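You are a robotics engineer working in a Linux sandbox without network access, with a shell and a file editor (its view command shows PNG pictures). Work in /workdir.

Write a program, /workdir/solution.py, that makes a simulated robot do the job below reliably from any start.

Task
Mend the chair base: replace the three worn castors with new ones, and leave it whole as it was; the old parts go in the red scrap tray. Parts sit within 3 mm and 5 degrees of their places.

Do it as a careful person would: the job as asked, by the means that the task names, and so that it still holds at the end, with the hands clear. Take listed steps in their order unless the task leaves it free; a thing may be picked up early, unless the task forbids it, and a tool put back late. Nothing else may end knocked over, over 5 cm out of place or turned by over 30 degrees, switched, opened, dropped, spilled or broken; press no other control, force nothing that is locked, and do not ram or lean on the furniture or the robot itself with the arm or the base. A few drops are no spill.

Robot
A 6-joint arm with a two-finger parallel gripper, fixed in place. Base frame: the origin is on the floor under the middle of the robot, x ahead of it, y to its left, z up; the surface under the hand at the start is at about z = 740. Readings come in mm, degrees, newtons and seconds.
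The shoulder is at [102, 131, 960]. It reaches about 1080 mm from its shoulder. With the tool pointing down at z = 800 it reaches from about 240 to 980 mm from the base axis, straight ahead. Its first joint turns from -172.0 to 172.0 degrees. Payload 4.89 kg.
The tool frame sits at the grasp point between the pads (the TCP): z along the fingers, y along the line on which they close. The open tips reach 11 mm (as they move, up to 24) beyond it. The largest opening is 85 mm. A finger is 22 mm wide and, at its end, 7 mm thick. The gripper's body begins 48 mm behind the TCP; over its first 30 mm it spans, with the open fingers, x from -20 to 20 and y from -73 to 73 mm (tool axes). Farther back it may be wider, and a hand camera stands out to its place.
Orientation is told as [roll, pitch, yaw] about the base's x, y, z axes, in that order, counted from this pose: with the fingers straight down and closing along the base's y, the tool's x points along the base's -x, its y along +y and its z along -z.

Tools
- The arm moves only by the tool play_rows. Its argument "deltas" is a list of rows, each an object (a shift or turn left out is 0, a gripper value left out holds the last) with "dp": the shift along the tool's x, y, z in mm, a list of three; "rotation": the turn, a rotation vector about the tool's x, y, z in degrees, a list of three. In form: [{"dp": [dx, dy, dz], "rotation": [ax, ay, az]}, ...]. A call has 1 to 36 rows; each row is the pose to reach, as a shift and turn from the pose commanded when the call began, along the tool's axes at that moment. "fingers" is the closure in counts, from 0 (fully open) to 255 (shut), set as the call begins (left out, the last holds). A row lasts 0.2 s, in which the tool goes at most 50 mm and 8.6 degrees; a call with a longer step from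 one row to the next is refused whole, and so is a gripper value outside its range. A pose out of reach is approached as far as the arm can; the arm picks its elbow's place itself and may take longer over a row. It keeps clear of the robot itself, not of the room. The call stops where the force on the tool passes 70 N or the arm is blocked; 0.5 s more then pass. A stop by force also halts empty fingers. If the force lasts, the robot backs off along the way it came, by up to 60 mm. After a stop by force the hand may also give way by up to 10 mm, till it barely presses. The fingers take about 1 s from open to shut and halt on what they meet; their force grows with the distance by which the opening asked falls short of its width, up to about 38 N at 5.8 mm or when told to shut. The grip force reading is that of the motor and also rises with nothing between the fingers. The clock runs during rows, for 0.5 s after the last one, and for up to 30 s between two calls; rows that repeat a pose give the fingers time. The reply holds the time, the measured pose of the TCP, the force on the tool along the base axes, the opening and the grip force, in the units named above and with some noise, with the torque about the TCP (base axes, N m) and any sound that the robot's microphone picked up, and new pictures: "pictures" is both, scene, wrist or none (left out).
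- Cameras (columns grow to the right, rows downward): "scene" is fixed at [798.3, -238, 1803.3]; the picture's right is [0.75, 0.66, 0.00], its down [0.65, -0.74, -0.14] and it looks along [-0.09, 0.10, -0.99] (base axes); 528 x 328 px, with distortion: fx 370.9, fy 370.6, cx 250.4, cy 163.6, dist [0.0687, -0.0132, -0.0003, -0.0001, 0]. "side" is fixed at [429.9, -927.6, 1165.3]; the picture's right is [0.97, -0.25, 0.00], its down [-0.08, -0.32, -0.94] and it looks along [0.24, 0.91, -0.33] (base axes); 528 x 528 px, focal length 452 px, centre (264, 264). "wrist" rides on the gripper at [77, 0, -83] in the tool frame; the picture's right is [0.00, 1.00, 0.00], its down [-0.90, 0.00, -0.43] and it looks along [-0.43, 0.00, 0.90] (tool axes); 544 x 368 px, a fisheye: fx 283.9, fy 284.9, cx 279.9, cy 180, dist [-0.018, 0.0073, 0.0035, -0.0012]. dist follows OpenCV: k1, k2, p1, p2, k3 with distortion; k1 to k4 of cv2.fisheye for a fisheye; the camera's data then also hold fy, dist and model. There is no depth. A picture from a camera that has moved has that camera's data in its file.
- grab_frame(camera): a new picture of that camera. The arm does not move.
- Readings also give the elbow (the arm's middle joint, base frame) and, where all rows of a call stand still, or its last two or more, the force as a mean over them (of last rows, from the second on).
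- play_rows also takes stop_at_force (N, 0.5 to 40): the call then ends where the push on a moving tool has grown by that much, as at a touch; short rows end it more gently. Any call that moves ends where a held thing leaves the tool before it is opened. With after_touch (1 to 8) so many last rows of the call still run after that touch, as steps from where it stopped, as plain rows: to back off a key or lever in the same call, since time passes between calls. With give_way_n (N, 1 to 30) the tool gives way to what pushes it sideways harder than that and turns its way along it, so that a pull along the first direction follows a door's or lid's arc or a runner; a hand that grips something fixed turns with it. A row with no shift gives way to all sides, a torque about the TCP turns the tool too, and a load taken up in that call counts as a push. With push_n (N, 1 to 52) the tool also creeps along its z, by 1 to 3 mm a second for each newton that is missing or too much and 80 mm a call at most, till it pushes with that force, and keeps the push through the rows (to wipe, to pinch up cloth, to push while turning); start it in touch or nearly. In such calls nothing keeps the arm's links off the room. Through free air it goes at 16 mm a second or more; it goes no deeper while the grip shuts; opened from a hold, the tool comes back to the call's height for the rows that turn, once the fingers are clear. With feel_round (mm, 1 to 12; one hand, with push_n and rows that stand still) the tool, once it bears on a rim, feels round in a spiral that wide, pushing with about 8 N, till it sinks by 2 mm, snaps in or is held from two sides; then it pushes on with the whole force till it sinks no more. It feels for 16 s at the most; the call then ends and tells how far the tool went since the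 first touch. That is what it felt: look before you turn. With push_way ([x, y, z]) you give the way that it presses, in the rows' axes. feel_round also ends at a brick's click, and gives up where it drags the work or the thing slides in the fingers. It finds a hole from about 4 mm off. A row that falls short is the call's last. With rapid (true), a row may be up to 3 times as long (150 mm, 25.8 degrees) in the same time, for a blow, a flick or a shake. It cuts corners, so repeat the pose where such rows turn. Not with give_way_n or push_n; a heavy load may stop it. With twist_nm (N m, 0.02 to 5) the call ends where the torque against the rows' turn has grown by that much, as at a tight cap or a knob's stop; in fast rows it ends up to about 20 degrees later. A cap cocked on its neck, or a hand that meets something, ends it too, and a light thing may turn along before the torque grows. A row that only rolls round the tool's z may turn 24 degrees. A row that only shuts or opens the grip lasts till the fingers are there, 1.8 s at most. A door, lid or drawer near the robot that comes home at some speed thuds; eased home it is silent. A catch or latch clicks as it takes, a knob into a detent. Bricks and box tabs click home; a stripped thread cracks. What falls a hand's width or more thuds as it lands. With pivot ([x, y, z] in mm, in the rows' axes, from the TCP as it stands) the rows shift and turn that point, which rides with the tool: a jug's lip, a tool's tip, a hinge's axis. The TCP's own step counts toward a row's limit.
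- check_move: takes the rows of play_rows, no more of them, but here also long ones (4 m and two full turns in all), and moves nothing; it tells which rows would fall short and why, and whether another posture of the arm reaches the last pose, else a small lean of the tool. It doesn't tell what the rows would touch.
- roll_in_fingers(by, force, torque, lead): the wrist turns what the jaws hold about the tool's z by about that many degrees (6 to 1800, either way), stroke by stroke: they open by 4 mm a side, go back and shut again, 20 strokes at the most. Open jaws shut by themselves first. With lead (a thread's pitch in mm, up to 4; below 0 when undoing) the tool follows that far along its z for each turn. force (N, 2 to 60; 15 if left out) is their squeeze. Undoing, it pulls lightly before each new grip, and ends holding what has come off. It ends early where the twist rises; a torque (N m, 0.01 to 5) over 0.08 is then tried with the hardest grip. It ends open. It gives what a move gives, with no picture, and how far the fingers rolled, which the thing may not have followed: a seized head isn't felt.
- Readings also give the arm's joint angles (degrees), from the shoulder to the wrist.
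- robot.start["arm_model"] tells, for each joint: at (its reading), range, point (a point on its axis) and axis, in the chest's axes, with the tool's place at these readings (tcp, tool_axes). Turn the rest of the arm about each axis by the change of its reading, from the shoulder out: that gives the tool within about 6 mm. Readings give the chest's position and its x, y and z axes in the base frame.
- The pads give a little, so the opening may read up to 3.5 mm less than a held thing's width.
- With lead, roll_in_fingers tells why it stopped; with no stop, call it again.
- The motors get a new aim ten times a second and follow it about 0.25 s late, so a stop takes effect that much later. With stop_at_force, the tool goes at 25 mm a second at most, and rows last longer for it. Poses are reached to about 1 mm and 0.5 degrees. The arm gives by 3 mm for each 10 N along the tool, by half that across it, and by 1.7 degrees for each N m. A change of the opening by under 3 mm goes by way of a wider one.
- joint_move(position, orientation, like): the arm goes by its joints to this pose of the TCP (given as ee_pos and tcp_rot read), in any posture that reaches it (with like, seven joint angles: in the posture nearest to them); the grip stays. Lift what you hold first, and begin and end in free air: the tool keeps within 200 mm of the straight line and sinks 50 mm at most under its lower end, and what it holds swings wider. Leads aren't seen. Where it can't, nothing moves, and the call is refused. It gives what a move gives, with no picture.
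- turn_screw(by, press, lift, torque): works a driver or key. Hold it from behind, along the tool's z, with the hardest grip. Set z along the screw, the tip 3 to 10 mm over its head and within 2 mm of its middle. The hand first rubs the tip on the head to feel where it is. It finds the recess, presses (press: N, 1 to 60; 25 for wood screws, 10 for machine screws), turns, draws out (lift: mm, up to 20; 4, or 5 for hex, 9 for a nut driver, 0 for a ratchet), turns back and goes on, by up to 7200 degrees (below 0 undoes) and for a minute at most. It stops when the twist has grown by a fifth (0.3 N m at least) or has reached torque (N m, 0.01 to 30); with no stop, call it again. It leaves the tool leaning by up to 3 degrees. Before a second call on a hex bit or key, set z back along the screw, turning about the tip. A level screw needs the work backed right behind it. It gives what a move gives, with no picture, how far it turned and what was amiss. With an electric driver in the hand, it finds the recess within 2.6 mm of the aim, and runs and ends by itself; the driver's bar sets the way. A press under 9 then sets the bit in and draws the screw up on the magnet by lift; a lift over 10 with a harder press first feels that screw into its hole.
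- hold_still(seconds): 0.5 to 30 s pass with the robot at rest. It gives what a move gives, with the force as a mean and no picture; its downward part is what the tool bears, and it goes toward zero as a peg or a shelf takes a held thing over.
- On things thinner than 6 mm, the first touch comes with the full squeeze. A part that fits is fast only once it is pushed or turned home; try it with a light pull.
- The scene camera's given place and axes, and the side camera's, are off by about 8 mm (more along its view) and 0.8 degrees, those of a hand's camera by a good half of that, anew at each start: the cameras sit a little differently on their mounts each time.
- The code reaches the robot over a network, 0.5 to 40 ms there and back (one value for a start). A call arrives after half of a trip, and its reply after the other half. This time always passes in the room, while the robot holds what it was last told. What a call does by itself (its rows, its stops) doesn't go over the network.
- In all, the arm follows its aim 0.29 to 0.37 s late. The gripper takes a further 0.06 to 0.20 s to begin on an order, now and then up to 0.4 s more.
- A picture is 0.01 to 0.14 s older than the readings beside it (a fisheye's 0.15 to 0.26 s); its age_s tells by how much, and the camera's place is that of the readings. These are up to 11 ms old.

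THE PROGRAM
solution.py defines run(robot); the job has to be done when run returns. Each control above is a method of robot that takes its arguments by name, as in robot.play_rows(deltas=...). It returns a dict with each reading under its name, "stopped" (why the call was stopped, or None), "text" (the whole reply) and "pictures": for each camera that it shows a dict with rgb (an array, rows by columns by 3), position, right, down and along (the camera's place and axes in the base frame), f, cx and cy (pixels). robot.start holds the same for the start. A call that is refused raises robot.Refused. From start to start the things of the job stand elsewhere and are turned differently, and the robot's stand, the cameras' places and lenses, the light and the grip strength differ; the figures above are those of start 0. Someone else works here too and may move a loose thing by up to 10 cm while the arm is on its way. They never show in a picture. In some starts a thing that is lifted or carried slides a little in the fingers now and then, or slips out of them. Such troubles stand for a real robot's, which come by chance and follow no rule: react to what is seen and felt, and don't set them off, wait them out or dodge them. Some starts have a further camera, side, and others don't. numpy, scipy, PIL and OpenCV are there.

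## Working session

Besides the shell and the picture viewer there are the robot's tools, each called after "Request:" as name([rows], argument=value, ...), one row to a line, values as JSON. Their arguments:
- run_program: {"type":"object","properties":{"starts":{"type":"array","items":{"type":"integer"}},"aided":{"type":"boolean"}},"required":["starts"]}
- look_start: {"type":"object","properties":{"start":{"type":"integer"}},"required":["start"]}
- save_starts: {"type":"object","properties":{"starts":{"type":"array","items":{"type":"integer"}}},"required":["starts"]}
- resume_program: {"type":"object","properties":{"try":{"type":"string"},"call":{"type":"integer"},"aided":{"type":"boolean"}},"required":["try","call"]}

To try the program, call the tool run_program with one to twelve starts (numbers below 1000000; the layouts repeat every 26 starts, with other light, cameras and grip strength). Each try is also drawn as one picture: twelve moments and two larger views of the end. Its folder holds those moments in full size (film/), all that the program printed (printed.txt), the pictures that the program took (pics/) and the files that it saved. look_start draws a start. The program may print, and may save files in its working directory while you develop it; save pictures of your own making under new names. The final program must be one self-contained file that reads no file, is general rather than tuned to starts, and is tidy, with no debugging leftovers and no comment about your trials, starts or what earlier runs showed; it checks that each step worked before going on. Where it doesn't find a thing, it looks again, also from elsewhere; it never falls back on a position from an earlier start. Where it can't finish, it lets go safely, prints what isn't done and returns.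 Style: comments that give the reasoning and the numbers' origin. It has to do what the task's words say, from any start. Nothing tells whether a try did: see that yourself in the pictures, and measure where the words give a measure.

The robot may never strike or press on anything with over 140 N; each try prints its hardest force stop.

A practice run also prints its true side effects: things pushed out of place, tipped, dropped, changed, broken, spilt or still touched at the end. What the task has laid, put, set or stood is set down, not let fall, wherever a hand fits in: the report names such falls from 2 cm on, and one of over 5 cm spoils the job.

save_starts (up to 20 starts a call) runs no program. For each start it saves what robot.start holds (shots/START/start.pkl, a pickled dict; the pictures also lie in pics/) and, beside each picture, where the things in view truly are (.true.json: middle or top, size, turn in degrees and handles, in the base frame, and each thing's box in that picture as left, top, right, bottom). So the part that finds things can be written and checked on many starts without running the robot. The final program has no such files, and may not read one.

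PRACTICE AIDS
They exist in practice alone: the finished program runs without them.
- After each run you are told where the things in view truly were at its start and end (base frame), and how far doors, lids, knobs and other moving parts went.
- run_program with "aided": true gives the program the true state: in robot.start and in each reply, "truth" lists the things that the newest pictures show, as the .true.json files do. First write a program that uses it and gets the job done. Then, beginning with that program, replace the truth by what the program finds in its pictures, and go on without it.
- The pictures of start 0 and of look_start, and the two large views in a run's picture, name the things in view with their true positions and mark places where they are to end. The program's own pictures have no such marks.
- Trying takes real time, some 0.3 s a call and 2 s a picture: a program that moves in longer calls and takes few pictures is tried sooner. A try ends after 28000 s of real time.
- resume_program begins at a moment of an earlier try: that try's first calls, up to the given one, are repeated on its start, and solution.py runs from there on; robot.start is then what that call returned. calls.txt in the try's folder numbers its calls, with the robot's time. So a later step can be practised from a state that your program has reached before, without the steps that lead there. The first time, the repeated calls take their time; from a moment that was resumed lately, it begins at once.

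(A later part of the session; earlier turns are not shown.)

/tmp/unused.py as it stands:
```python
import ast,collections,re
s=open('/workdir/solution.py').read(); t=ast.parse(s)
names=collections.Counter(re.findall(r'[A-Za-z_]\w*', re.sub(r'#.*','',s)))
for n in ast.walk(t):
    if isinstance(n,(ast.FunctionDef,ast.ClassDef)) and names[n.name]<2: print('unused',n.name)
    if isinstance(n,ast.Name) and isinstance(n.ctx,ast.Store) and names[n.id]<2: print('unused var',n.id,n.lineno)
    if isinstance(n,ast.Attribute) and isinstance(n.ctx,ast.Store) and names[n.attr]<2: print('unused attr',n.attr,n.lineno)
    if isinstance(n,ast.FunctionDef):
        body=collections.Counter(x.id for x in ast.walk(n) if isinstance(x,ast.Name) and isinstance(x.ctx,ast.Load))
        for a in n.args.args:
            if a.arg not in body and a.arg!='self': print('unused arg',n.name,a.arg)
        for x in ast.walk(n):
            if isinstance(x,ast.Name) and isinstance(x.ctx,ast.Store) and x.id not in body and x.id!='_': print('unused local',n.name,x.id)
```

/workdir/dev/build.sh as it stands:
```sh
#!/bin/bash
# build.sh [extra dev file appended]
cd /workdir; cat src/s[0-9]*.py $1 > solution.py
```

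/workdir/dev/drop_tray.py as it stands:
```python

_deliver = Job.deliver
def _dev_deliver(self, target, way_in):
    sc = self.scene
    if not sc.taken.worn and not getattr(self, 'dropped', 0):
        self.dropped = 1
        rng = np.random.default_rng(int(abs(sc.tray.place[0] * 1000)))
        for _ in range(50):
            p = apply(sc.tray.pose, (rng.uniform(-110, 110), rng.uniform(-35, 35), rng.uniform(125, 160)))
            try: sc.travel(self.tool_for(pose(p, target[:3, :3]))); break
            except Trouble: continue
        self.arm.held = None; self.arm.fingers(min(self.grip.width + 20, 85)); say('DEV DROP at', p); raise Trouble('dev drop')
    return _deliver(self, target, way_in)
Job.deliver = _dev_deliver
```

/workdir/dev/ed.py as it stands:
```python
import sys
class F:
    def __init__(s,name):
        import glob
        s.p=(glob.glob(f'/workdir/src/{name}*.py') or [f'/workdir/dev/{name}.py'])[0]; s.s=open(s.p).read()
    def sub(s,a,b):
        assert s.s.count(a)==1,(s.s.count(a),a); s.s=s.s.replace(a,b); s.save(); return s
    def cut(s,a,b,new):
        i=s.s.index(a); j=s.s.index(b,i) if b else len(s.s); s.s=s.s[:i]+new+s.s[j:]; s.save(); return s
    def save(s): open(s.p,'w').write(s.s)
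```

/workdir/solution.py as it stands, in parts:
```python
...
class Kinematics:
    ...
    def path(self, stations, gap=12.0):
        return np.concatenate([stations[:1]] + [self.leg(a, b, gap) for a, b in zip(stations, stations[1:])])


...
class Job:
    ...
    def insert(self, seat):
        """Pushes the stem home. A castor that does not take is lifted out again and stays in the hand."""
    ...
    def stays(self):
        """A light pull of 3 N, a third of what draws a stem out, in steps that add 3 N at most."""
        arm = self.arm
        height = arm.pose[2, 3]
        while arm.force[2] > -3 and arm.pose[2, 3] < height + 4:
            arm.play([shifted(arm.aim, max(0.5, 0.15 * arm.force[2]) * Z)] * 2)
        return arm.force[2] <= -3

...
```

```bash
cd /workdir && cat > /tmp/e2.py <<'EOF'
import sys
sys.path.insert(0,'/workdir/dev')
from ed import F
F('s3').sub('''        self.squeeze = float(reply['grasp_force'])
''','').sub('''        self.sounds += [word for line in reply['text'].splitlines() if line.startswith('heard')
                        for word in ('snap', 'pop', 'thud') if word in line]
''','''        self.snapped |= any(line.startswith('heard') and 'snap' in line for line in reply['text'].splitlines())
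''').sub('''        self.sounds = []
''','''        self.snapped = False    # whether a stem was heard to snap home since this was last cleared
''')
F('s7').sub('''        arm.sounds.clear()
''','''        arm.snapped = False
''').sub("if 'snap' not in arm.sounds:","if not arm.snapped:").sub("if 'snap' in arm.sounds and self.stays():","if arm.snapped and self.stays():").sub('''        arm, scene = self.arm, self.scene
        hover, to_tray''','''        scene = self.scene
        hover, to_tray''')
EOF
python3 /tmp/e2.py; grep -n "sounds" src/* dev/wrap.py dev/drop_tray.py; dev/build.sh && python3 /tmp/unused.py; wc solution.py; tail -12 solution.py
```

```text
  2289  15572 119919 solution.py
        if scrapped < 3:
            print(f'Not done: {3 - scrapped} of the three worn castors are not in the scrap tray.')
        if fitted_count == 5 and scrapped == 3:
            print('Done: the base has five sound castors, and the three worn ones lie in the scrap tray.')


def run(robot):
    job = Job(robot)
    try:
        job.work()
    finally:
        job.finish()
```

Request:
run_program(starts=[205,206,207,208,209,210,211,212,213,214,215,216], aided=false)

```text
start 205: the program ran to its end; ended at 830 s after 286 calls; force stops 0; side effects: none; picture: runs/022_start205/film.png
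truly, at the start (base frame, mm): castor middle [485.0, -149.0, 763.0], turned -92.0 degrees; castor middle [713.0, -210.0, 762.0], turned 110.0 degrees; castor middle [849.0, -208.0, 862.0], turned -90.0 degrees; castor middle [849.0, 74.0, 862.0], turned -90.0 degrees; castor middle [600.0, -346.0, 773.0], turned 105.0 degrees; worn castor middle [415.0, -67.0, 862.0], turned -90.0 degrees; worn castor middle [581.0, -295.0, 862.0], turned -90.0 degrees; worn castor middle [581.0, 161.0, 862.0], turned -90.0 degrees; scrap tray top [626.0, 242.0, 744.0], turned -87.0 degrees; red scrap tray middle [626.0, 242.0, 765.0], turned -87.0 degrees
truly, at the end (base frame, mm): castor middle [581.0, 161.0, 862.0], turned -90.0 degrees; castor middle [581.0, -295.0, 862.0], turned -90.0 degrees; castor middle [849.0, -208.0, 862.0], turned -90.0 degrees; castor middle [849.0, 74.0, 862.0], turned -90.0 degrees; castor middle [415.0, -67.0, 862.0], turned -91.0 degrees; worn castor middle [626.0, 327.0, 766.0], turned -176.0 degrees; worn castor middle [620.0, 233.0, 766.0], turned -132.0 degrees; worn castor middle [639.0, 157.0, 766.0], turned -176.0 degrees; scrap tray top [626.0, 242.0, 744.0], turned -87.0 degrees; castor rack middle [440.0, -305.0, 754.0], turned -7.0 degrees
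Done: the base has five sound castors, and the three worn ones lie in the scrap tray.

start 206: the program ran to its end; ended at 624 s after 220 calls; force stops 0; side effects: none; picture: runs/022_start206/film.png
truly, at the start (base frame, mm): castor middle [664.0, -495.0, 763.0], turned -25.0 degrees; castor middle [799.0, -402.0, 778.0], turned -157.0 degrees; castor middle [949.0, -258.0, 862.0], turned -90.0 degrees; castor middle [949.0, 24.0, 862.0], turned -90.0 degrees; castor middle [585.0, -325.0, 781.0], turned 0.0 degrees; worn castor middle [515.0, -117.0, 862.0], turned -90.0 degrees; worn castor middle [681.0, -345.0, 862.0], turned -90.0 degrees; worn castor middle [681.0, 112.0, 862.0], turned -90.0 degrees; scrap tray top [625.0, 50.0, 744.0], turned 18.0 degrees; red scrap tray middle [625.0, 50.0, 765.0], turned 18.0 degrees; castor rack middle [549.0, -360.0, 754.0], turned -1.0 degrees
truly, at the end (base frame, mm): castor middle [515.0, -117.0, 862.0], turned -89.0 degrees; castor middle [681.0, 112.0, 862.0], turned -91.0 degrees; castor middle [949.0, -258.0, 862.0], turned -90.0 degrees; castor middle [949.0, 24.0, 862.0], turned -90.0 degrees; castor middle [681.0, -345.0, 862.0], turned -90.0 degrees; worn castor middle [602.0, 55.0, 766.0], turned -49.0 degrees; worn castor middle [543.0, 6.0, 766.0], turned -116.0 degrees; worn castor middle [674.0, 45.0, 766.0], turned -4.0 degrees; scrap tray top [625.0, 50.0, 744.0], turned 18.0 degrees; castor rack middle [549.0, -360.0, 754.0], turned -1.0 degrees
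Done: the base has five sound castors, and the three worn ones lie in the scrap tray.

start 207: the program ran to its end; ended at 725 s after 258 calls; force stops 0; side effects: none; picture: runs/022_start207/film.png
truly, at the start (base frame, mm): castor middle [736.0, -279.0, 778.0], turned -101.0 degrees; castor middle [618.0, -30.0, 773.0], turned 21.0 degrees; castor middle [899.0, -208.0, 862.0], turned -90.0 degrees; castor middle [899.0, 74.0, 862.0], turned -90.0 degrees; castor middle [854.0, -338.0, 762.0], turned 88.0 degrees; worn castor middle [465.0, -67.0, 862.0], turned -90.0 degrees; worn castor middle [631.0, -295.0, 862.0], turned -90.0 degrees; worn castor middle [631.0, 161.0, 862.0], turned -90.0 degrees; scrap tray top [600.0, 167.0, 744.0], turned -171.0 degrees; red scrap tray middle [600.0, 167.0, 765.0], turned -171.0 degrees
truly, at the end (base frame, mm): castor middle [631.0, -295.0, 862.0], turned -90.0 degrees; castor middle [630.0, 161.0, 862.0], turned -89.0 degrees; castor middle [899.0, -208.0, 862.0], turned -90.0 degrees; castor middle [899.0, 74.0, 862.0], turned -90.0 degrees; castor middle [465.0, -67.0, 862.0], turned -90.0 degrees; worn castor middle [670.0, 171.0, 766.0], turned -125.0 degrees; worn castor middle [526.0, 142.0, 766.0], turned -148.0 degrees; worn castor middle [601.0, 172.0, 766.0], turned -81.0 degrees; scrap tray top [600.0, 167.0, 744.0], turned -171.0 degrees; castor rack middle [500.0, -310.0, 754.0], turned 0.0 degrees
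Done: the base has five sound castors, and the three worn ones lie in the scrap tray.

start 208: the program ran to its end; ended at 577 s after 210 calls; force stops 0; side effects: none; picture: runs/022_start208/film.png
truly, at the start (base frame, mm): castor middle [929.0, -110.0, 762.0], turned -11.0 degrees; castor middle [691.0, -449.0, 762.0], turned 19.0 degrees; castor middle [949.0, -208.0, 862.0], turned -90.0 degrees; castor middle [949.0, 74.0, 862.0], turned -90.0 degrees; castor middle [843.0, -303.0, 762.0], turned -170.0 degrees; worn castor middle [515.0, -67.0, 862.0], turned -90.0 degrees; worn castor middle [681.0, -295.0, 862.0], turned -90.0 degrees; worn castor middle [681.0, 162.0, 862.0], turned -90.0 degrees; scrap tray top [741.0, 182.0, 744.0], turned -150.0 degrees; red scrap tray middle [741.0, 182.0, 765.0], turned -150.0 degrees
truly, at the end (base frame, mm): castor middle [681.0, 162.0, 862.0], turned -90.0 degrees; castor middle [515.0, -67.0, 862.0], turned -91.0 degrees; castor middle [949.0, -208.0, 862.0], turned -90.0 degrees; castor middle [949.0, 74.0, 862.0], turned -90.0 degrees; castor middle [681.0, -295.0, 862.0], turned -90.0 degrees; worn castor middle [753.0, 206.0, 766.0], turned -82.0 degrees; worn castor middle [828.0, 216.0, 766.0], turned -15.0 degrees; worn castor middle [698.0, 154.0, 766.0], turned -127.0 degrees; castor rack middle [550.0, -310.0, 754.0], turned 0.0 degrees
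Done: the base has five sound castors, and the three worn ones lie in the scrap tray.

start 209: the program ran to its end; ended at 626 s after 199 calls; force stops 0; side effects: none; picture: runs/022_start209/film.png
truly, at the start (base frame, mm): castor middle [437.0, -301.0, 762.0], turned 153.0 degrees; castor middle [387.0, -567.0, 763.0], turned -136.0 degrees; castor middle [749.0, -308.0, 862.0], turned -90.0 degrees; castor middle [749.0, -26.0, 862.0], turned -90.0 degrees; castor middle [600.0, -290.0, 778.0], turned 106.0 degrees; worn castor middle [315.0, -167.0, 862.0], turned -90.0 degrees; worn castor middle [481.0, -395.0, 862.0], turned -90.0 degrees; worn castor middle [481.0, 61.0, 862.0], turned -90.0 degrees; scrap tray top [589.0, 106.0, 744.0], turned 166.0 degrees; red scrap tray middle [589.0, 106.0, 765.0], turned 166.0 degrees; castor rack middle [322.0, -385.0, 754.0], turned -1.0 degrees
truly, at the end (base frame, mm): castor middle [481.0, 61.0, 862.0], turned -89.0 degrees; castor middle [481.0, -395.0, 862.0], turned -90.0 degrees; castor middle [749.0, -308.0, 862.0], turned -90.0 degrees; castor middle [749.0, -26.0, 862.0], turned -90.0 degrees; castor middle [315.0, -167.0, 862.0], turned -90.0 degrees; worn castor middle [517.0, 137.0, 766.0], turned 143.0 degrees; worn castor middle [666.0, 87.0, 766.0], turned 166.0 degrees; worn castor middle [587.0, 102.0, 766.0], turned 75.0 degrees; castor rack middle [322.0, -385.0, 754.0], turned -1.0 degrees
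Looking again: a castor is not where it was expected.
Done: the base has five sound castors, and the three worn ones lie in the scrap tray.

start 210: the program ran to its end; ended at 710 s after 251 calls; force stops 0; side effects: none; picture: runs/022_start210/film.png
truly, at the start (base frame, mm): castor middle [653.0, -332.0, 762.0], turned 58.0 degrees; castor middle [764.0, -450.0, 762.0], turned -43.0 degrees; castor middle [949.0, -358.0, 862.0], turned -90.0 degrees; castor middle [949.0, -76.0, 862.0], turned -90.0 degrees; castor middle [752.0, -522.0, 778.0], turned 3.0 degrees; worn castor middle [515.0, -217.0, 862.0], turned -90.0 degrees; worn castor middle [681.0, -445.0, 862.0], turned -90.0 degrees; worn castor middle [681.0, 11.0, 862.0], turned -90.0 degrees; scrap tray top [639.0, 83.0, 744.0], turned 63.0 degrees; red scrap tray middle [639.0, 83.0, 765.0], turned 63.0 degrees
truly, at the end (base frame, mm): castor middle [681.0, 11.0, 862.0], turned -90.0 degrees; castor middle [515.0, -217.0, 862.0], turned -89.0 degrees; castor middle [949.0, -358.0, 862.0], turned -90.0 degrees; castor middle [949.0, -76.0, 862.0], turned -90.0 degrees; castor middle [681.0, -445.0, 862.0], turned -90.0 degrees; worn castor middle [612.0, -6.0, 766.0], turned -72.0 degrees; worn castor middle [685.0, 145.0, 766.0], turned -94.0 degrees; worn castor middle [636.0, 85.0, 766.0], turned -27.0 degrees; castor rack middle [550.0, -460.0, 754.0], turned 0.0 degrees
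Done: the base has five sound castors, and the three worn ones lie in the scrap tray.

start 211: the program ran to its end; ended at 618 s after 220 calls; force stops 0; side effects: none; picture: runs/022_start211/film.png
truly, at the start (base frame, mm): castor middle [420.0, -198.0, 762.0], turned -143.0 degrees; castor middle [664.0, -456.0, 762.0], turned -180.0 degrees; castor middle [849.0, -258.0, 862.0], turned -90.0 degrees; castor middle [849.0, 24.0, 862.0], turned -90.0 degrees; castor middle [696.0, -265.0, 764.0], turned 37.0 degrees; worn castor middle [415.0, -117.0, 862.0], turned -90.0 degrees; worn castor middle [581.0, -345.0, 862.0], turned -90.0 degrees; worn castor middle [581.0, 111.0, 862.0], turned -90.0 degrees; scrap tray top [602.0, 168.0, 744.0], turned 132.0 degrees; red scrap tray middle [602.0, 168.0, 765.0], turned 132.0 degrees
truly, at the end (base frame, mm): castor middle [415.0, -117.0, 862.0], turned -90.0 degrees; castor middle [581.0, -345.0, 862.0], turned -90.0 degrees; castor middle [849.0, -258.0, 862.0], turned -90.0 degrees; castor middle [849.0, 24.0, 862.0], turned -90.0 degrees; castor middle [581.0, 111.0, 862.0], turned -90.0 degrees; worn castor middle [641.0, 112.0, 766.0], turned 177.0 degrees; worn castor middle [550.0, 214.0, 766.0], turned -93.0 degrees; worn castor middle [605.0, 172.0, 766.0], turned -138.0 degrees; scrap tray top [602.0, 168.0, 744.0], turned 132.0 degrees; castor rack middle [451.0, -357.0, 754.0], turned 1.0 degrees
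Done: the base has five sound castors, and the three worn ones lie in the scrap tray.

start 212: the program ran to its end; ended at 548 s after 195 calls; force stops 0; side effects: none; picture: runs/022_start212/film.png
truly, at the start (base frame, mm): castor middle [644.0, -465.0, 762.0], turned -30.0 degrees; castor middle [545.0, -353.0, 762.0], turned 10.0 degrees; castor middle [849.0, -358.0, 862.0], turned -90.0 degrees; castor middle [849.0, -76.0, 862.0], turned -90.0 degrees; castor middle [563.0, -557.0, 762.0], turned -15.0 degrees; worn castor middle [415.0, -217.0, 862.0], turned -90.0 degrees; worn castor middle [581.0, -445.0, 862.0], turned -90.0 degrees; worn castor middle [581.0, 11.0, 862.0], turned -90.0 degrees; scrap tray top [610.0, 102.0, 744.0], turned 172.0 degrees; castor rack middle [448.0, -460.0, 754.0], turned 0.0 degrees
truly, at the end (base frame, mm): castor middle [581.0, -445.0, 862.0], turned -90.0 degrees; castor middle [581.0, 11.0, 862.0], turned -89.0 degrees; castor middle [849.0, -358.0, 862.0], turned -90.0 degrees; castor middle [849.0, -76.0, 862.0], turned -90.0 degrees; castor middle [415.0, -217.0, 862.0], turned -90.0 degrees; worn castor middle [676.0, 84.0, 766.0], turned -143.0 degrees; worn castor middle [530.0, 101.0, 766.0], turned -166.0 degrees; worn castor middle [611.0, 106.0, 766.0], turned -98.0 degrees; scrap tray top [610.0, 102.0, 744.0], turned 172.0 degrees; castor rack middle [448.0, -460.0, 754.0], turned 0.0 degrees
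Done: the base has five sound castors, and the three worn ones lie in the scrap tray.

start 213: the program ran to its end; ended at 749 s after 252 calls; force stops 0; side effects: none; picture: runs/022_start213/film.png
truly, at the start (base frame, mm): castor middle [703.0, -437.0, 778.0], turned -84.0 degrees; castor middle [542.0, -351.0, 773.0], turned -166.0 degrees; castor middle [849.0, -208.0, 862.0], turned -90.0 degrees; castor middle [849.0, 74.0, 862.0], turned -90.0 degrees; castor middle [709.0, -343.0, 778.0], turned -81.0 degrees; worn castor middle [415.0, -67.0, 862.0], turned -90.0 degrees; worn castor middle [581.0, -295.0, 862.0], turned -90.0 degrees; worn castor middle [581.0, 161.0, 862.0], turned -90.0 degrees; scrap tray top [567.0, 259.0, 744.0], turned 69.0 degrees; red scrap tray middle [567.0, 259.0, 765.0], turned 69.0 degrees
truly, at the end (base frame, mm): castor middle [581.0, -295.0, 862.0], turned -91.0 degrees; castor middle [581.0, 161.0, 862.0], turned -90.0 degrees; castor middle [849.0, -208.0, 862.0], turned -90.0 degrees; castor middle [849.0, 74.0, 862.0], turned -90.0 degrees; castor middle [415.0, -67.0, 862.0], turned -90.0 degrees; worn castor middle [595.0, 340.0, 766.0], turned -21.0 degrees; worn castor middle [572.0, 250.0, 766.0], turned -66.0 degrees; worn castor middle [532.0, 183.0, 766.0], turned -22.0 degrees; scrap tray top [567.0, 259.0, 744.0], turned 69.0 degrees; castor rack middle [450.0, -310.0, 754.0], turned 0.0 degrees
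Done: the base has five sound castors, and the three worn ones lie in the scrap tray.

start 214: the program ran to its end; ended at 690 s after 236 calls; force stops 0; side effects: none; picture: runs/022_start214/film.png
truly, at the start (base frame, mm): castor middle [765.0, -390.0, 778.0], turned -119.0 degrees; castor middle [426.0, -197.0, 784.0], turned 179.0 degrees; castor middle [849.0, -158.0, 862.0], turned -90.0 degrees; castor middle [849.0, 124.0, 862.0], turned -90.0 degrees; castor middle [471.0, -78.0, 763.0], turned 109.0 degrees; worn castor middle [415.0, -17.0, 862.0], turned -90.0 degrees; worn castor middle [581.0, -245.0, 862.0], turned -90.0 degrees; worn castor middle [581.0, 211.0, 862.0], turned -90.0 degrees; scrap tray top [568.0, 264.0, 744.0], turned 44.0 degrees; red scrap tray middle [568.0, 264.0, 765.0], turned 44.0 degrees
truly, at the end (base frame, mm): castor middle [581.0, 211.0, 862.0], turned -91.0 degrees; castor middle [415.0, -17.0, 862.0], turned -90.0 degrees; castor middle [849.0, -158.0, 862.0], turned -90.0 degrees; castor middle [849.0, 124.0, 862.0], turned -90.0 degrees; castor middle [581.0, -245.0, 862.0], turned -91.0 degrees; worn castor middle [518.0, 212.0, 766.0], turned -24.0 degrees; worn castor middle [624.0, 306.0, 766.0], turned -91.0 degrees; worn castor middle [565.0, 268.0, 766.0], turned -46.0 degrees; castor rack middle [451.0, -235.0, 754.0], turned -8.0 degrees
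Done: the base has five sound castors, and the three worn ones lie in the scrap tray.

start 215: the program ran to its end; ended at 690 s after 260 calls; force stops 0; side effects: none; picture: runs/022_start215/film.png
truly, at the start (base frame, mm): castor middle [346.0, 292.0, 778.0], turned 174.0 degrees; castor middle [773.0, 199.0, 773.0], turned -31.0 degrees; castor middle [348.0, 218.0, 862.0], turned 135.0 degrees; castor middle [548.0, 19.0, 862.0], turned 135.0 degrees; castor middle [428.0, 387.0, 762.0], turned 162.0 degrees; worn castor middle [755.0, 426.0, 862.0], turned 135.0 degrees; worn castor middle [477.0, 470.0, 862.0], turned 135.0 degrees; worn castor middle [799.0, 147.0, 862.0], turned 135.0 degrees; scrap tray top [890.0, 134.0, 744.0], turned -143.0 degrees; castor rack middle [559.0, 573.0, 754.0], turned -135.0 degrees
truly, at the end (base frame, mm): castor middle [755.0, 426.0, 862.0], turned 135.0 degrees; castor middle [477.0, 470.0, 862.0], turned 135.0 degrees; castor middle [348.0, 218.0, 862.0], turned 135.0 degrees; castor middle [548.0, 19.0, 862.0], turned 135.0 degrees; castor middle [799.0, 147.0, 862.0], turned 135.0 degrees; worn castor middle [825.0, 80.0, 766.0], turned 127.0 degrees; worn castor middle [892.0, 146.0, 766.0], turned 82.0 degrees; worn castor middle [955.0, 189.0, 766.0], turned -53.0 degrees; scrap tray top [890.0, 134.0, 744.0], turned -143.0 degrees; red scrap tray middle [890.0, 134.0, 765.0], turned -143.0 degrees; castor rack middle [559.0, 573.0, 754.0], turned -135.0 degrees
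Done: the base has five sound castors, and the three worn ones lie in the scrap tray.

start 216: the program ran to its end; ended at 683 s after 249 calls; force stops 0; side effects: none; picture: runs/022_start216/film.png
truly, at the start (base frame, mm): castor middle [566.0, -123.0, 773.0], turned -46.0 degrees; castor middle [641.0, -497.0, 762.0], turned 174.0 degrees; castor middle [899.0, -308.0, 862.0], turned -90.0 degrees; castor middle [899.0, -26.0, 862.0], turned -90.0 degrees; castor middle [794.0, -486.0, 778.0], turned -9.0 degrees; worn castor middle [465.0, -167.0, 862.0], turned -90.0 degrees; worn castor middle [631.0, -395.0, 862.0], turned -90.0 degrees; worn castor middle [631.0, 61.0, 862.0], turned -90.0 degrees; scrap tray top [736.0, 107.0, 744.0], turned 33.0 degrees; red scrap tray middle [736.0, 107.0, 765.0], turned 33.0 degrees
truly, at the end (base frame, mm): castor middle [465.0, -167.0, 862.0], turned -90.0 degrees; castor middle [631.0, 61.0, 862.0], turned -90.0 degrees; castor middle [899.0, -308.0, 862.0], turned -90.0 degrees; castor middle [899.0, -26.0, 862.0], turned -90.0 degrees; castor middle [631.0, -395.0, 862.0], turned -90.0 degrees; worn castor middle [735.0, 91.0, 766.0], turned 123.0 degrees; worn castor middle [802.0, 160.0, 766.0], turned 78.0 degrees; worn castor middle [657.0, 69.0, 766.0], turned -169.0 degrees; castor rack middle [500.0, -410.0, 754.0], turned 0.0 degrees
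Done: the base has five sound castors, and the three worn ones lie in the scrap tray.
```

View /workdir/runs/022_start215/film.png

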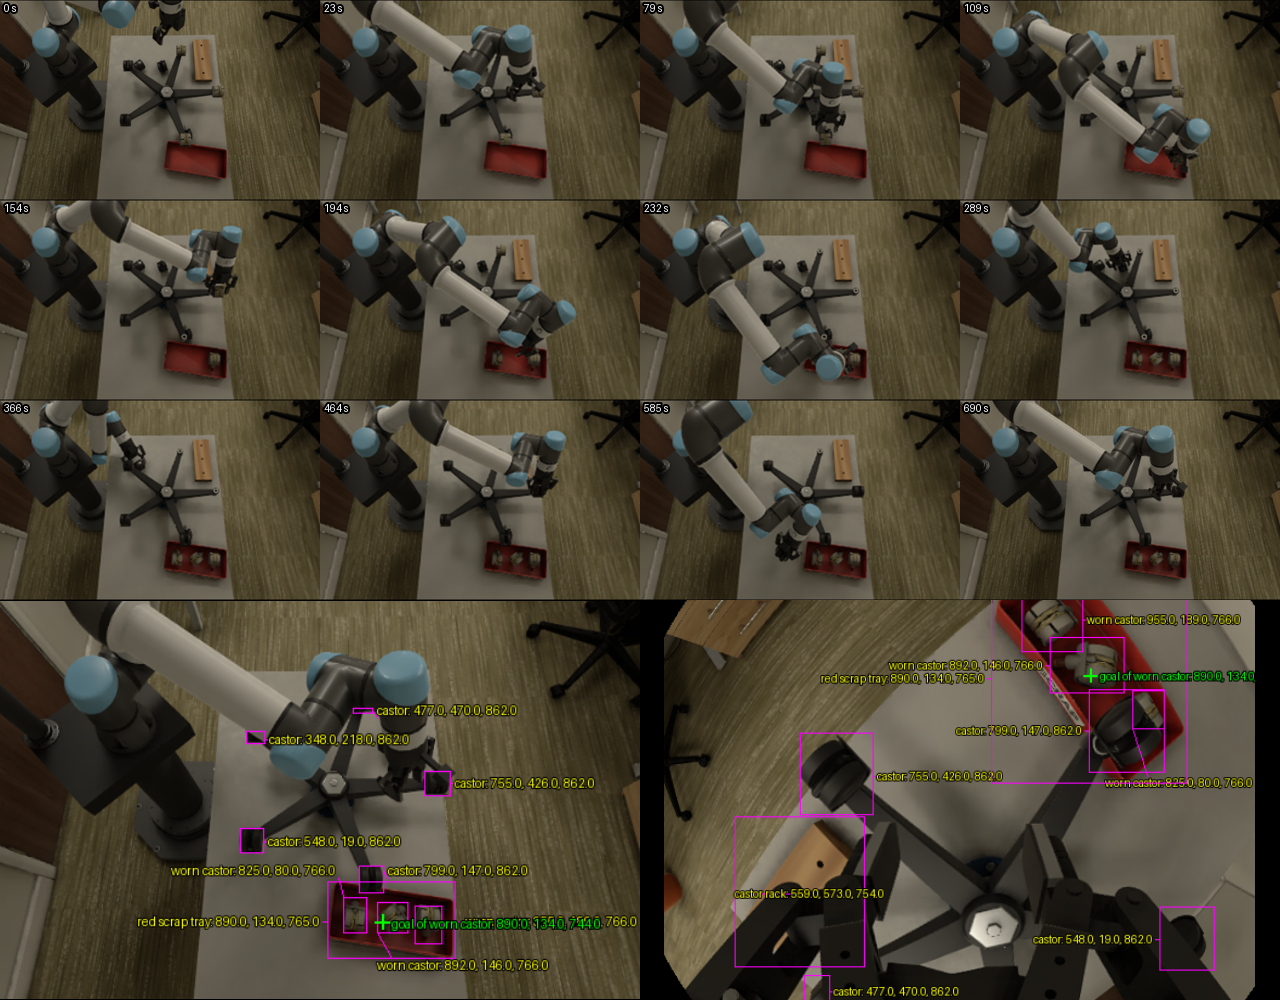

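```bash
cd /workdir && cp solution.py dev/final_candidate1.py && cp -r src src_bak7 && cat runs/022_start209/printed.txt | head; ls runs/022_start209
```

```text
Looking again: a castor is not where it was expected.
Done: the base has five sound castors, and the three worn ones lie in the scrap tray.
calls.txt
film
film.png
pics
printed.txt
solution.py
```

Request:
run_program(starts=[217,218,219,220,221,222,223,224,225,226,227,228], aided=false)

```text
start 217: the program ran to its end; ended at 912 s after 271 calls; force stops 0; side effects: castor on the floor; picture: runs/023_start217/film.png
truly, at the start (base frame, mm): castor middle [327.0, -303.0, 763.0], turned -136.0 degrees; castor middle [561.0, -389.0, 773.0], turned -171.0 degrees; castor middle [799.0, -308.0, 862.0], turned -90.0 degrees; castor middle [799.0, -26.0, 862.0], turned -90.0 degrees; castor middle [582.0, -451.0, 763.0], turned -24.0 degrees; worn castor middle [365.0, -167.0, 862.0], turned -90.0 degrees; worn castor middle [531.0, -395.0, 862.0], turned -90.0 degrees; worn castor middle [531.0, 61.0, 862.0], turned -90.0 degrees; scrap tray top [584.0, 125.0, 744.0], turned -35.0 degrees; red scrap tray middle [584.0, 125.0, 765.0], turned -35.0 degrees
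truly, at the end (base frame, mm): castor middle [1306.0, -972.0, 23.0], turned -158.0 degrees; castor middle [531.0, 61.0, 862.0], turned -90.0 degrees; castor middle [799.0, -308.0, 862.0], turned -90.0 degrees; castor middle [799.0, -26.0, 862.0], turned -90.0 degrees; castor middle [531.0, -395.0, 862.0], turned -90.0 degrees; worn castor middle [524.0, 157.0, 766.0], turned -79.0 degrees; worn castor middle [642.0, 72.0, 766.0], turned -57.0 degrees; worn castor middle [587.0, 129.0, 766.0], turned -124.0 degrees; scrap tray top [584.0, 125.0, 744.0], turned -35.0 degrees
Looking again: a castor slipped out of the fingers.
Looking again: a castor slipped out of the fingers.
Not done: 1 of the five sockets lack a sound castor that sits well.

start 218: the program ran to its end; ended at 1067 s after 328 calls; force stops 0; side effects: none; picture: runs/023_start218/film.png
truly, at the start (base frame, mm): castor middle [620.0, -74.0, 778.0], turned -45.0 degrees; castor middle [678.0, -234.0, 762.0], turned -90.0 degrees; castor middle [949.0, -258.0, 862.0], turned -90.0 degrees; castor middle [949.0, 24.0, 862.0], turned -90.0 degrees; castor middle [602.0, -300.0, 763.0], turned -50.0 degrees; worn castor middle [515.0, -117.0, 862.0], turned -90.0 degrees; worn castor middle [681.0, -345.0, 862.0], turned -90.0 degrees; worn castor middle [681.0, 112.0, 862.0], turned -90.0 degrees; scrap tray top [656.0, 157.0, 744.0], turned 179.0 degrees; red scrap tray middle [656.0, 157.0, 765.0], turned 179.0 degrees
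truly, at the end (base frame, mm): castor middle [515.0, -117.0, 862.0], turned -90.0 degrees; castor middle [681.0, -345.0, 862.0], turned -89.0 degrees; castor middle [949.0, -258.0, 862.0], turned -90.0 degrees; castor middle [949.0, 24.0, 862.0], turned -90.0 degrees; castor middle [681.0, 112.0, 862.0], turned -90.0 degrees; worn castor middle [727.0, 146.0, 766.0], turned -136.0 degrees; worn castor middle [578.0, 148.0, 766.0], turned -159.0 degrees; worn castor middle [656.0, 161.0, 766.0], turned -91.0 degrees; castor rack middle [530.0, -362.0, 754.0], turned 2.0 degrees
Looking again: a castor is not where it was expected.
Done: the base has five sound castors, and the three worn ones lie in the scrap tray.

start 219: the program ran to its end; ended at 684 s after 219 calls; force stops 0; side effects: none; picture: runs/023_start219/film.png
truly, at the start (base frame, mm): castor middle [706.0, -307.0, 773.0], turned 126.0 degrees; castor middle [884.0, -368.0, 762.0], turned -166.0 degrees; castor middle [849.0, -308.0, 862.0], turned -90.0 degrees; castor middle [849.0, -26.0, 862.0], turned -90.0 degrees; castor middle [465.0, -441.0, 784.0], turned 4.0 degrees; worn castor middle [415.0, -167.0, 862.0], turned -90.0 degrees; worn castor middle [581.0, -395.0, 862.0], turned -90.0 degrees; worn castor middle [581.0, 61.0, 862.0], turned -90.0 degrees; scrap tray top [588.0, 139.0, 744.0], turned 20.0 degrees; castor rack middle [432.0, -327.0, 754.0], turned 2.0 degrees
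truly, at the end (base frame, mm): castor middle [581.0, 61.0, 862.0], turned -90.0 degrees; castor middle [415.0, -167.0, 862.0], turned -90.0 degrees; castor middle [849.0, -308.0, 862.0], turned -90.0 degrees; castor middle [849.0, -26.0, 862.0], turned -90.0 degrees; castor middle [581.0, -395.0, 862.0], turned -90.0 degrees; worn castor middle [526.0, 109.0, 766.0], turned -25.0 degrees; worn castor middle [655.0, 154.0, 766.0], turned -115.0 degrees; worn castor middle [587.0, 144.0, 766.0], turned -70.0 degrees; castor rack middle [432.0, -327.0, 754.0], turned 2.0 degrees
Done: the base has five sound castors, and the three worn ones lie in the scrap tray.

start 220: the program ran to its end; ended at 686 s after 237 calls; force stops 0; side effects: none; picture: runs/023_start220/film.png
truly, at the start (base frame, mm): castor middle [434.0, -288.0, 763.0], turned 171.0 degrees; castor middle [736.0, -289.0, 762.0], turned 3.0 degrees; castor middle [899.0, -208.0, 862.0], turned -90.0 degrees; castor middle [899.0, 74.0, 862.0], turned -90.0 degrees; castor middle [524.0, -332.0, 781.0], turned -161.0 degrees; worn castor middle [465.0, -67.0, 862.0], turned -90.0 degrees; worn castor middle [631.0, -295.0, 862.0], turned -90.0 degrees; worn castor middle [631.0, 161.0, 862.0], turned -90.0 degrees; scrap tray top [553.0, 163.0, 744.0], turned -77.0 degrees; red scrap tray middle [553.0, 163.0, 765.0], turned -77.0 degrees
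truly, at the end (base frame, mm): castor middle [465.0, -67.0, 862.0], turned -90.0 degrees; castor middle [631.0, -295.0, 862.0], turned -90.0 degrees; castor middle [899.0, -208.0, 862.0], turned -90.0 degrees; castor middle [899.0, 74.0, 862.0], turned -90.0 degrees; castor middle [631.0, 161.0, 862.0], turned -91.0 degrees; worn castor middle [537.0, 246.0, 766.0], turned -167.0 degrees; worn castor middle [540.0, 168.0, 766.0], turned 126.0 degrees; worn castor middle [570.0, 78.0, 766.0], turned -167.0 degrees; castor rack middle [548.0, -218.0, 754.0], turned 8.0 degrees
Looking again: a castor slipped out of the fingers.
Done: the base has five sound castors, and the three worn ones lie in the scrap tray.

start 221: the program ran to its end; ended at 646 s after 213 calls; force stops 0; side effects: none; picture: runs/023_start221/film.png
truly, at the start (base frame, mm): castor middle [826.0, -184.0, 762.0], turned 135.0 degrees; castor middle [587.0, -229.0, 778.0], turned -5.0 degrees; castor middle [899.0, -308.0, 862.0], turned -90.0 degrees; castor middle [899.0, -26.0, 862.0], turned -90.0 degrees; castor middle [455.0, -457.0, 784.0], turned -129.0 degrees; worn castor middle [465.0, -167.0, 862.0], turned -90.0 degrees; worn castor middle [631.0, -395.0, 862.0], turned -90.0 degrees; worn castor middle [631.0, 61.0, 862.0], turned -90.0 degrees; scrap tray top [622.0, 131.0, 744.0], turned 90.0 degrees; red scrap tray middle [622.0, 131.0, 765.0], turned 90.0 degrees
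truly, at the end (base frame, mm): castor middle [631.0, 61.0, 862.0], turned -90.0 degrees; castor middle [465.0, -167.0, 862.0], turned -91.0 degrees; castor middle [899.0, -308.0, 862.0], turned -90.0 degrees; castor middle [899.0, -26.0, 862.0], turned -90.0 degrees; castor middle [631.0, -395.0, 862.0], turned -90.0 degrees; worn castor middle [634.0, 149.0, 766.0], turned -180.0 degrees; worn castor middle [609.0, 207.0, 766.0], turned -112.0 degrees; worn castor middle [609.0, 86.0, 766.0], turned -22.0 degrees; castor rack middle [493.0, -428.0, 754.0], turned -1.0 degrees
Done: the base has five sound castors, and the three worn ones lie in the scrap tray.

start 222: the program ran to its end; ended at 696 s after 229 calls; force stops 0; side effects: none; picture: runs/023_start222/film.png
truly, at the start (base frame, mm): castor middle [571.0, -446.0, 762.0], turned 71.0 degrees; castor middle [498.0, -516.0, 764.0], turned -73.0 degrees; castor middle [749.0, -358.0, 862.0], turned -90.0 degrees; castor middle [749.0, -76.0, 862.0], turned -90.0 degrees; castor middle [415.0, -302.0, 773.0], turned -33.0 degrees; worn castor middle [315.0, -217.0, 862.0], turned -90.0 degrees; worn castor middle [481.0, -445.0, 862.0], turned -90.0 degrees; worn castor middle [481.0, 11.0, 862.0], turned -90.0 degrees; scrap tray top [424.0, 28.0, 744.0], turned -136.0 degrees; castor rack middle [350.0, -460.0, 754.0], turned 0.0 degrees
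truly, at the end (base frame, mm): castor middle [481.0, -445.0, 862.0], turned -89.0 degrees; castor middle [481.0, 11.0, 862.0], turned -90.0 degrees; castor middle [749.0, -358.0, 862.0], turned -90.0 degrees; castor middle [749.0, -76.0, 862.0], turned -90.0 degrees; castor middle [315.0, -217.0, 862.0], turned -90.0 degrees; worn castor middle [478.0, 70.0, 766.0], turned -91.0 degrees; worn castor middle [375.0, -35.0, 766.0], turned -114.0 degrees; worn castor middle [420.0, 32.0, 766.0], turned -46.0 degrees; scrap tray top [424.0, 28.0, 744.0], turned -136.0 degrees; castor rack middle [350.0, -460.0, 754.0], turned 0.0 degrees
Done: the base has five sound castors, and the three worn ones lie in the scrap tray.

start 223: the program ran to its end; ended at 560 s after 197 calls; force stops 0; side effects: none; picture: runs/023_start223/film.png
truly, at the start (base frame, mm): castor middle [758.0, -405.0, 778.0], turned -105.0 degrees; castor middle [487.0, -206.0, 781.0], turned 122.0 degrees; castor middle [799.0, -208.0, 862.0], turned -90.0 degrees; castor middle [799.0, 74.0, 862.0], turned -90.0 degrees; castor middle [352.0, -337.0, 762.0], turned 69.0 degrees; worn castor middle [365.0, -67.0, 862.0], turned -90.0 degrees; worn castor middle [531.0, -295.0, 862.0], turned -90.0 degrees; worn castor middle [531.0, 161.0, 862.0], turned -90.0 degrees; scrap tray top [516.0, 227.0, 744.0], turned 22.0 degrees; red scrap tray middle [516.0, 227.0, 765.0], turned 22.0 degrees
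truly, at the end (base frame, mm): castor middle [365.0, -67.0, 862.0], turned -89.0 degrees; castor middle [531.0, 161.0, 862.0], turned -90.0 degrees; castor middle [799.0, -208.0, 862.0], turned -90.0 degrees; castor middle [799.0, 74.0, 862.0], turned -90.0 degrees; castor middle [531.0, -295.0, 862.0], turned -89.0 degrees; worn castor middle [582.0, 245.0, 766.0], turned -113.0 degrees; worn castor middle [445.0, 193.0, 766.0], turned -136.0 degrees; worn castor middle [516.0, 232.0, 766.0], turned -68.0 degrees; scrap tray top [516.0, 227.0, 744.0], turned 22.0 degrees; castor rack middle [473.0, -329.0, 754.0], turned -9.0 degrees
Done: the base has five sound castors, and the three worn ones lie in the scrap tray.

start 224: the program ran to its end; ended at 752 s after 230 calls; force stops 0; side effects: none; picture: runs/023_start224/film.png
truly, at the start (base frame, mm): castor middle [601.0, -441.0, 762.0], turned 164.0 degrees; castor middle [631.0, -245.0, 773.0], turned 82.0 degrees; castor middle [799.0, -258.0, 862.0], turned -90.0 degrees; castor middle [799.0, 24.0, 862.0], turned -90.0 degrees; castor middle [409.0, -335.0, 781.0], turned 2.0 degrees; worn castor middle [365.0, -117.0, 862.0], turned -90.0 degrees; worn castor middle [531.0, -345.0, 862.0], turned -90.0 degrees; worn castor middle [531.0, 111.0, 862.0], turned -90.0 degrees; scrap tray top [613.0, 73.0, 744.0], turned -2.0 degrees; red scrap tray middle [613.0, 73.0, 765.0], turned -2.0 degrees
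truly, at the end (base frame, mm): castor middle [531.0, -345.0, 862.0], turned -91.0 degrees; castor middle [531.0, 111.0, 862.0], turned -90.0 degrees; castor middle [799.0, -258.0, 862.0], turned -90.0 degrees; castor middle [799.0, 24.0, 862.0], turned -90.0 degrees; castor middle [365.0, -117.0, 862.0], turned -90.0 degrees; worn castor middle [654.0, 50.0, 766.0], turned 88.0 degrees; worn castor middle [576.0, 82.0, 766.0], turned 178.0 degrees; worn castor middle [697.0, 93.0, 766.0], turned 132.0 degrees; scrap tray top [613.0, 74.0, 744.0], turned -2.0 degrees; castor rack middle [373.0, -291.0, 754.0], turned 1.0 degrees
Looking again: a castor slipped out of the fingers.
Done: the base has five sound castors, and the three worn ones lie in the scrap tray.

start 225: the program ran to its end; ended at 619 s after 204 calls; force stops 0; side effects: none; picture: runs/023_start225/film.png
truly, at the start (base frame, mm): castor middle [766.0, -336.0, 764.0], turned 93.0 degrees; castor middle [649.0, -335.0, 762.0], turned 177.0 degrees; castor middle [849.0, -258.0, 862.0], turned -90.0 degrees; castor middle [849.0, 24.0, 862.0], turned -90.0 degrees; castor middle [588.0, -402.0, 773.0], turned 114.0 degrees; worn castor middle [415.0, -117.0, 862.0], turned -90.0 degrees; worn castor middle [581.0, -345.0, 862.0], turned -90.0 degrees; worn castor middle [581.0, 111.0, 862.0], turned -90.0 degrees; scrap tray top [704.0, 67.0, 744.0], turned 150.0 degrees; castor rack middle [450.0, -360.0, 754.0], turned 0.0 degrees
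truly, at the end (base frame, mm): castor middle [415.0, -117.0, 862.0], turned -90.0 degrees; castor middle [581.0, -345.0, 862.0], turned -91.0 degrees; castor middle [849.0, -258.0, 862.0], turned -90.0 degrees; castor middle [849.0, 24.0, 862.0], turned -90.0 degrees; castor middle [581.0, 111.0, 862.0], turned -89.0 degrees; worn castor middle [774.0, 19.0, 766.0], turned -75.0 degrees; worn castor middle [697.0, 67.0, 766.0], turned -52.0 degrees; worn castor middle [633.0, 114.0, 766.0], turned -120.0 degrees; castor rack middle [450.0, -360.0, 754.0], turned 0.0 degrees
Done: the base has five sound castors, and the three worn ones lie in the scrap tray.

start 226: the program ran to its end; ended at 572 s after 207 calls; force stops 0; side effects: none; picture: runs/023_start226/film.png
truly, at the start (base frame, mm): castor middle [743.0, -276.0, 778.0], turned -9.0 degrees; castor middle [896.0, -39.0, 762.0], turned 139.0 degrees; castor middle [849.0, -158.0, 862.0], turned -90.0 degrees; castor middle [849.0, 124.0, 862.0], turned -90.0 degrees; castor middle [531.0, -123.0, 780.0], turned -18.0 degrees; worn castor middle [415.0, -17.0, 862.0], turned -90.0 degrees; worn castor middle [581.0, -245.0, 862.0], turned -90.0 degrees; worn castor middle [581.0, 211.0, 862.0], turned -90.0 degrees; scrap tray top [612.0, 285.0, 744.0], turned -66.0 degrees; red scrap tray middle [612.0, 285.0, 765.0], turned -66.0 degrees
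truly, at the end (base frame, mm): castor middle [415.0, -17.0, 862.0], turned -91.0 degrees; castor middle [581.0, 211.0, 862.0], turned -91.0 degrees; castor middle [849.0, -158.0, 862.0], turned -90.0 degrees; castor middle [849.0, 124.0, 862.0], turned -90.0 degrees; castor middle [581.0, -245.0, 862.0], turned -90.0 degrees; worn castor middle [582.0, 364.0, 766.0], turned -156.0 degrees; worn castor middle [612.0, 268.0, 766.0], turned -111.0 degrees; worn castor middle [651.0, 209.0, 766.0], turned -156.0 degrees; scrap tray top [612.0, 285.0, 744.0], turned -66.0 degrees; castor rack middle [482.0, -169.0, 754.0], turned 4.0 degrees
Done: the base has five sound castors, and the three worn ones lie in the scrap tray.

start 227: the program ran to its end; ended at 645 s after 215 calls; force stops 0; side effects: none; picture: runs/023_start227/film.png
truly, at the start (base frame, mm): castor middle [717.0, -133.0, 762.0], turned -29.0 degrees; castor middle [686.0, -350.0, 778.0], turned 8.0 degrees; castor middle [749.0, -208.0, 862.0], turned -90.0 degrees; castor middle [749.0, 74.0, 862.0], turned -90.0 degrees; castor middle [311.0, -166.0, 781.0], turned 90.0 degrees; worn castor middle [315.0, -67.0, 862.0], turned -90.0 degrees; worn castor middle [481.0, -295.0, 862.0], turned -90.0 degrees; worn castor middle [481.0, 161.0, 862.0], turned -90.0 degrees; scrap tray top [601.0, 201.0, 744.0], turned 104.0 degrees; red scrap tray middle [601.0, 201.0, 765.0], turned 104.0 degrees
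truly, at the end (base frame, mm): castor middle [481.0, 161.0, 862.0], turned -90.0 degrees; castor middle [481.0, -295.0, 862.0], turned -90.0 degrees; castor middle [749.0, -208.0, 862.0], turned -90.0 degrees; castor middle [749.0, 74.0, 862.0], turned -90.0 degrees; castor middle [315.0, -67.0, 862.0], turned -90.0 degrees; worn castor middle [610.0, 134.0, 766.0], turned 149.0 degrees; worn castor middle [578.0, 267.0, 766.0], turned -121.0 degrees; worn castor middle [605.0, 202.0, 766.0], turned -166.0 degrees; castor rack middle [333.0, -288.0, 754.0], turned 4.0 degrees
Done: the base has five sound castors, and the three worn ones lie in the scrap tray.

start 228: the program ran to its end; ended at 821 s after 264 calls; force stops 0; side effects: none; picture: runs/023_start228/film.png
truly, at the start (base frame, mm): castor middle [396.0, 291.0, 762.0], turned 153.0 degrees; castor middle [603.0, 63.0, 763.0], turned 22.0 degrees; castor middle [748.0, 383.0, 862.0], turned -45.0 degrees; castor middle [548.0, 582.0, 862.0], turned -45.0 degrees; castor middle [614.0, -67.0, 764.0], turned -120.0 degrees; worn castor middle [341.0, 175.0, 862.0], turned -45.0 degrees; worn castor middle [619.0, 131.0, 862.0], turned -45.0 degrees; worn castor middle [297.0, 454.0, 862.0], turned -45.0 degrees; scrap tray top [206.0, 441.0, 744.0], turned 0.0 degrees; castor rack middle [497.0, 54.0, 754.0], turned 42.0 degrees
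truly, at the end (base frame, mm): castor middle [297.0, 454.0, 862.0], turned -45.0 degrees; castor middle [341.0, 175.0, 862.0], turned -45.0 degrees; castor middle [748.0, 383.0, 862.0], turned -45.0 degrees; castor middle [548.0, 582.0, 862.0], turned -45.0 degrees; castor middle [620.0, 131.0, 862.0], turned -45.0 degrees; worn castor middle [201.0, 455.0, 766.0], turned -67.0 degrees; worn castor middle [131.0, 427.0, 766.0], turned -22.0 degrees; worn castor middle [276.0, 433.0, 766.0], turned 1.0 degrees; scrap tray top [206.0, 441.0, 744.0], turned 0.0 degrees; red scrap tray middle [206.0, 441.0, 765.0], turned 0.0 degrees
Looking again: a castor slipped out of the fingers.
Done: the base has five sound castors, and the three worn ones lie in the scrap tray.
```

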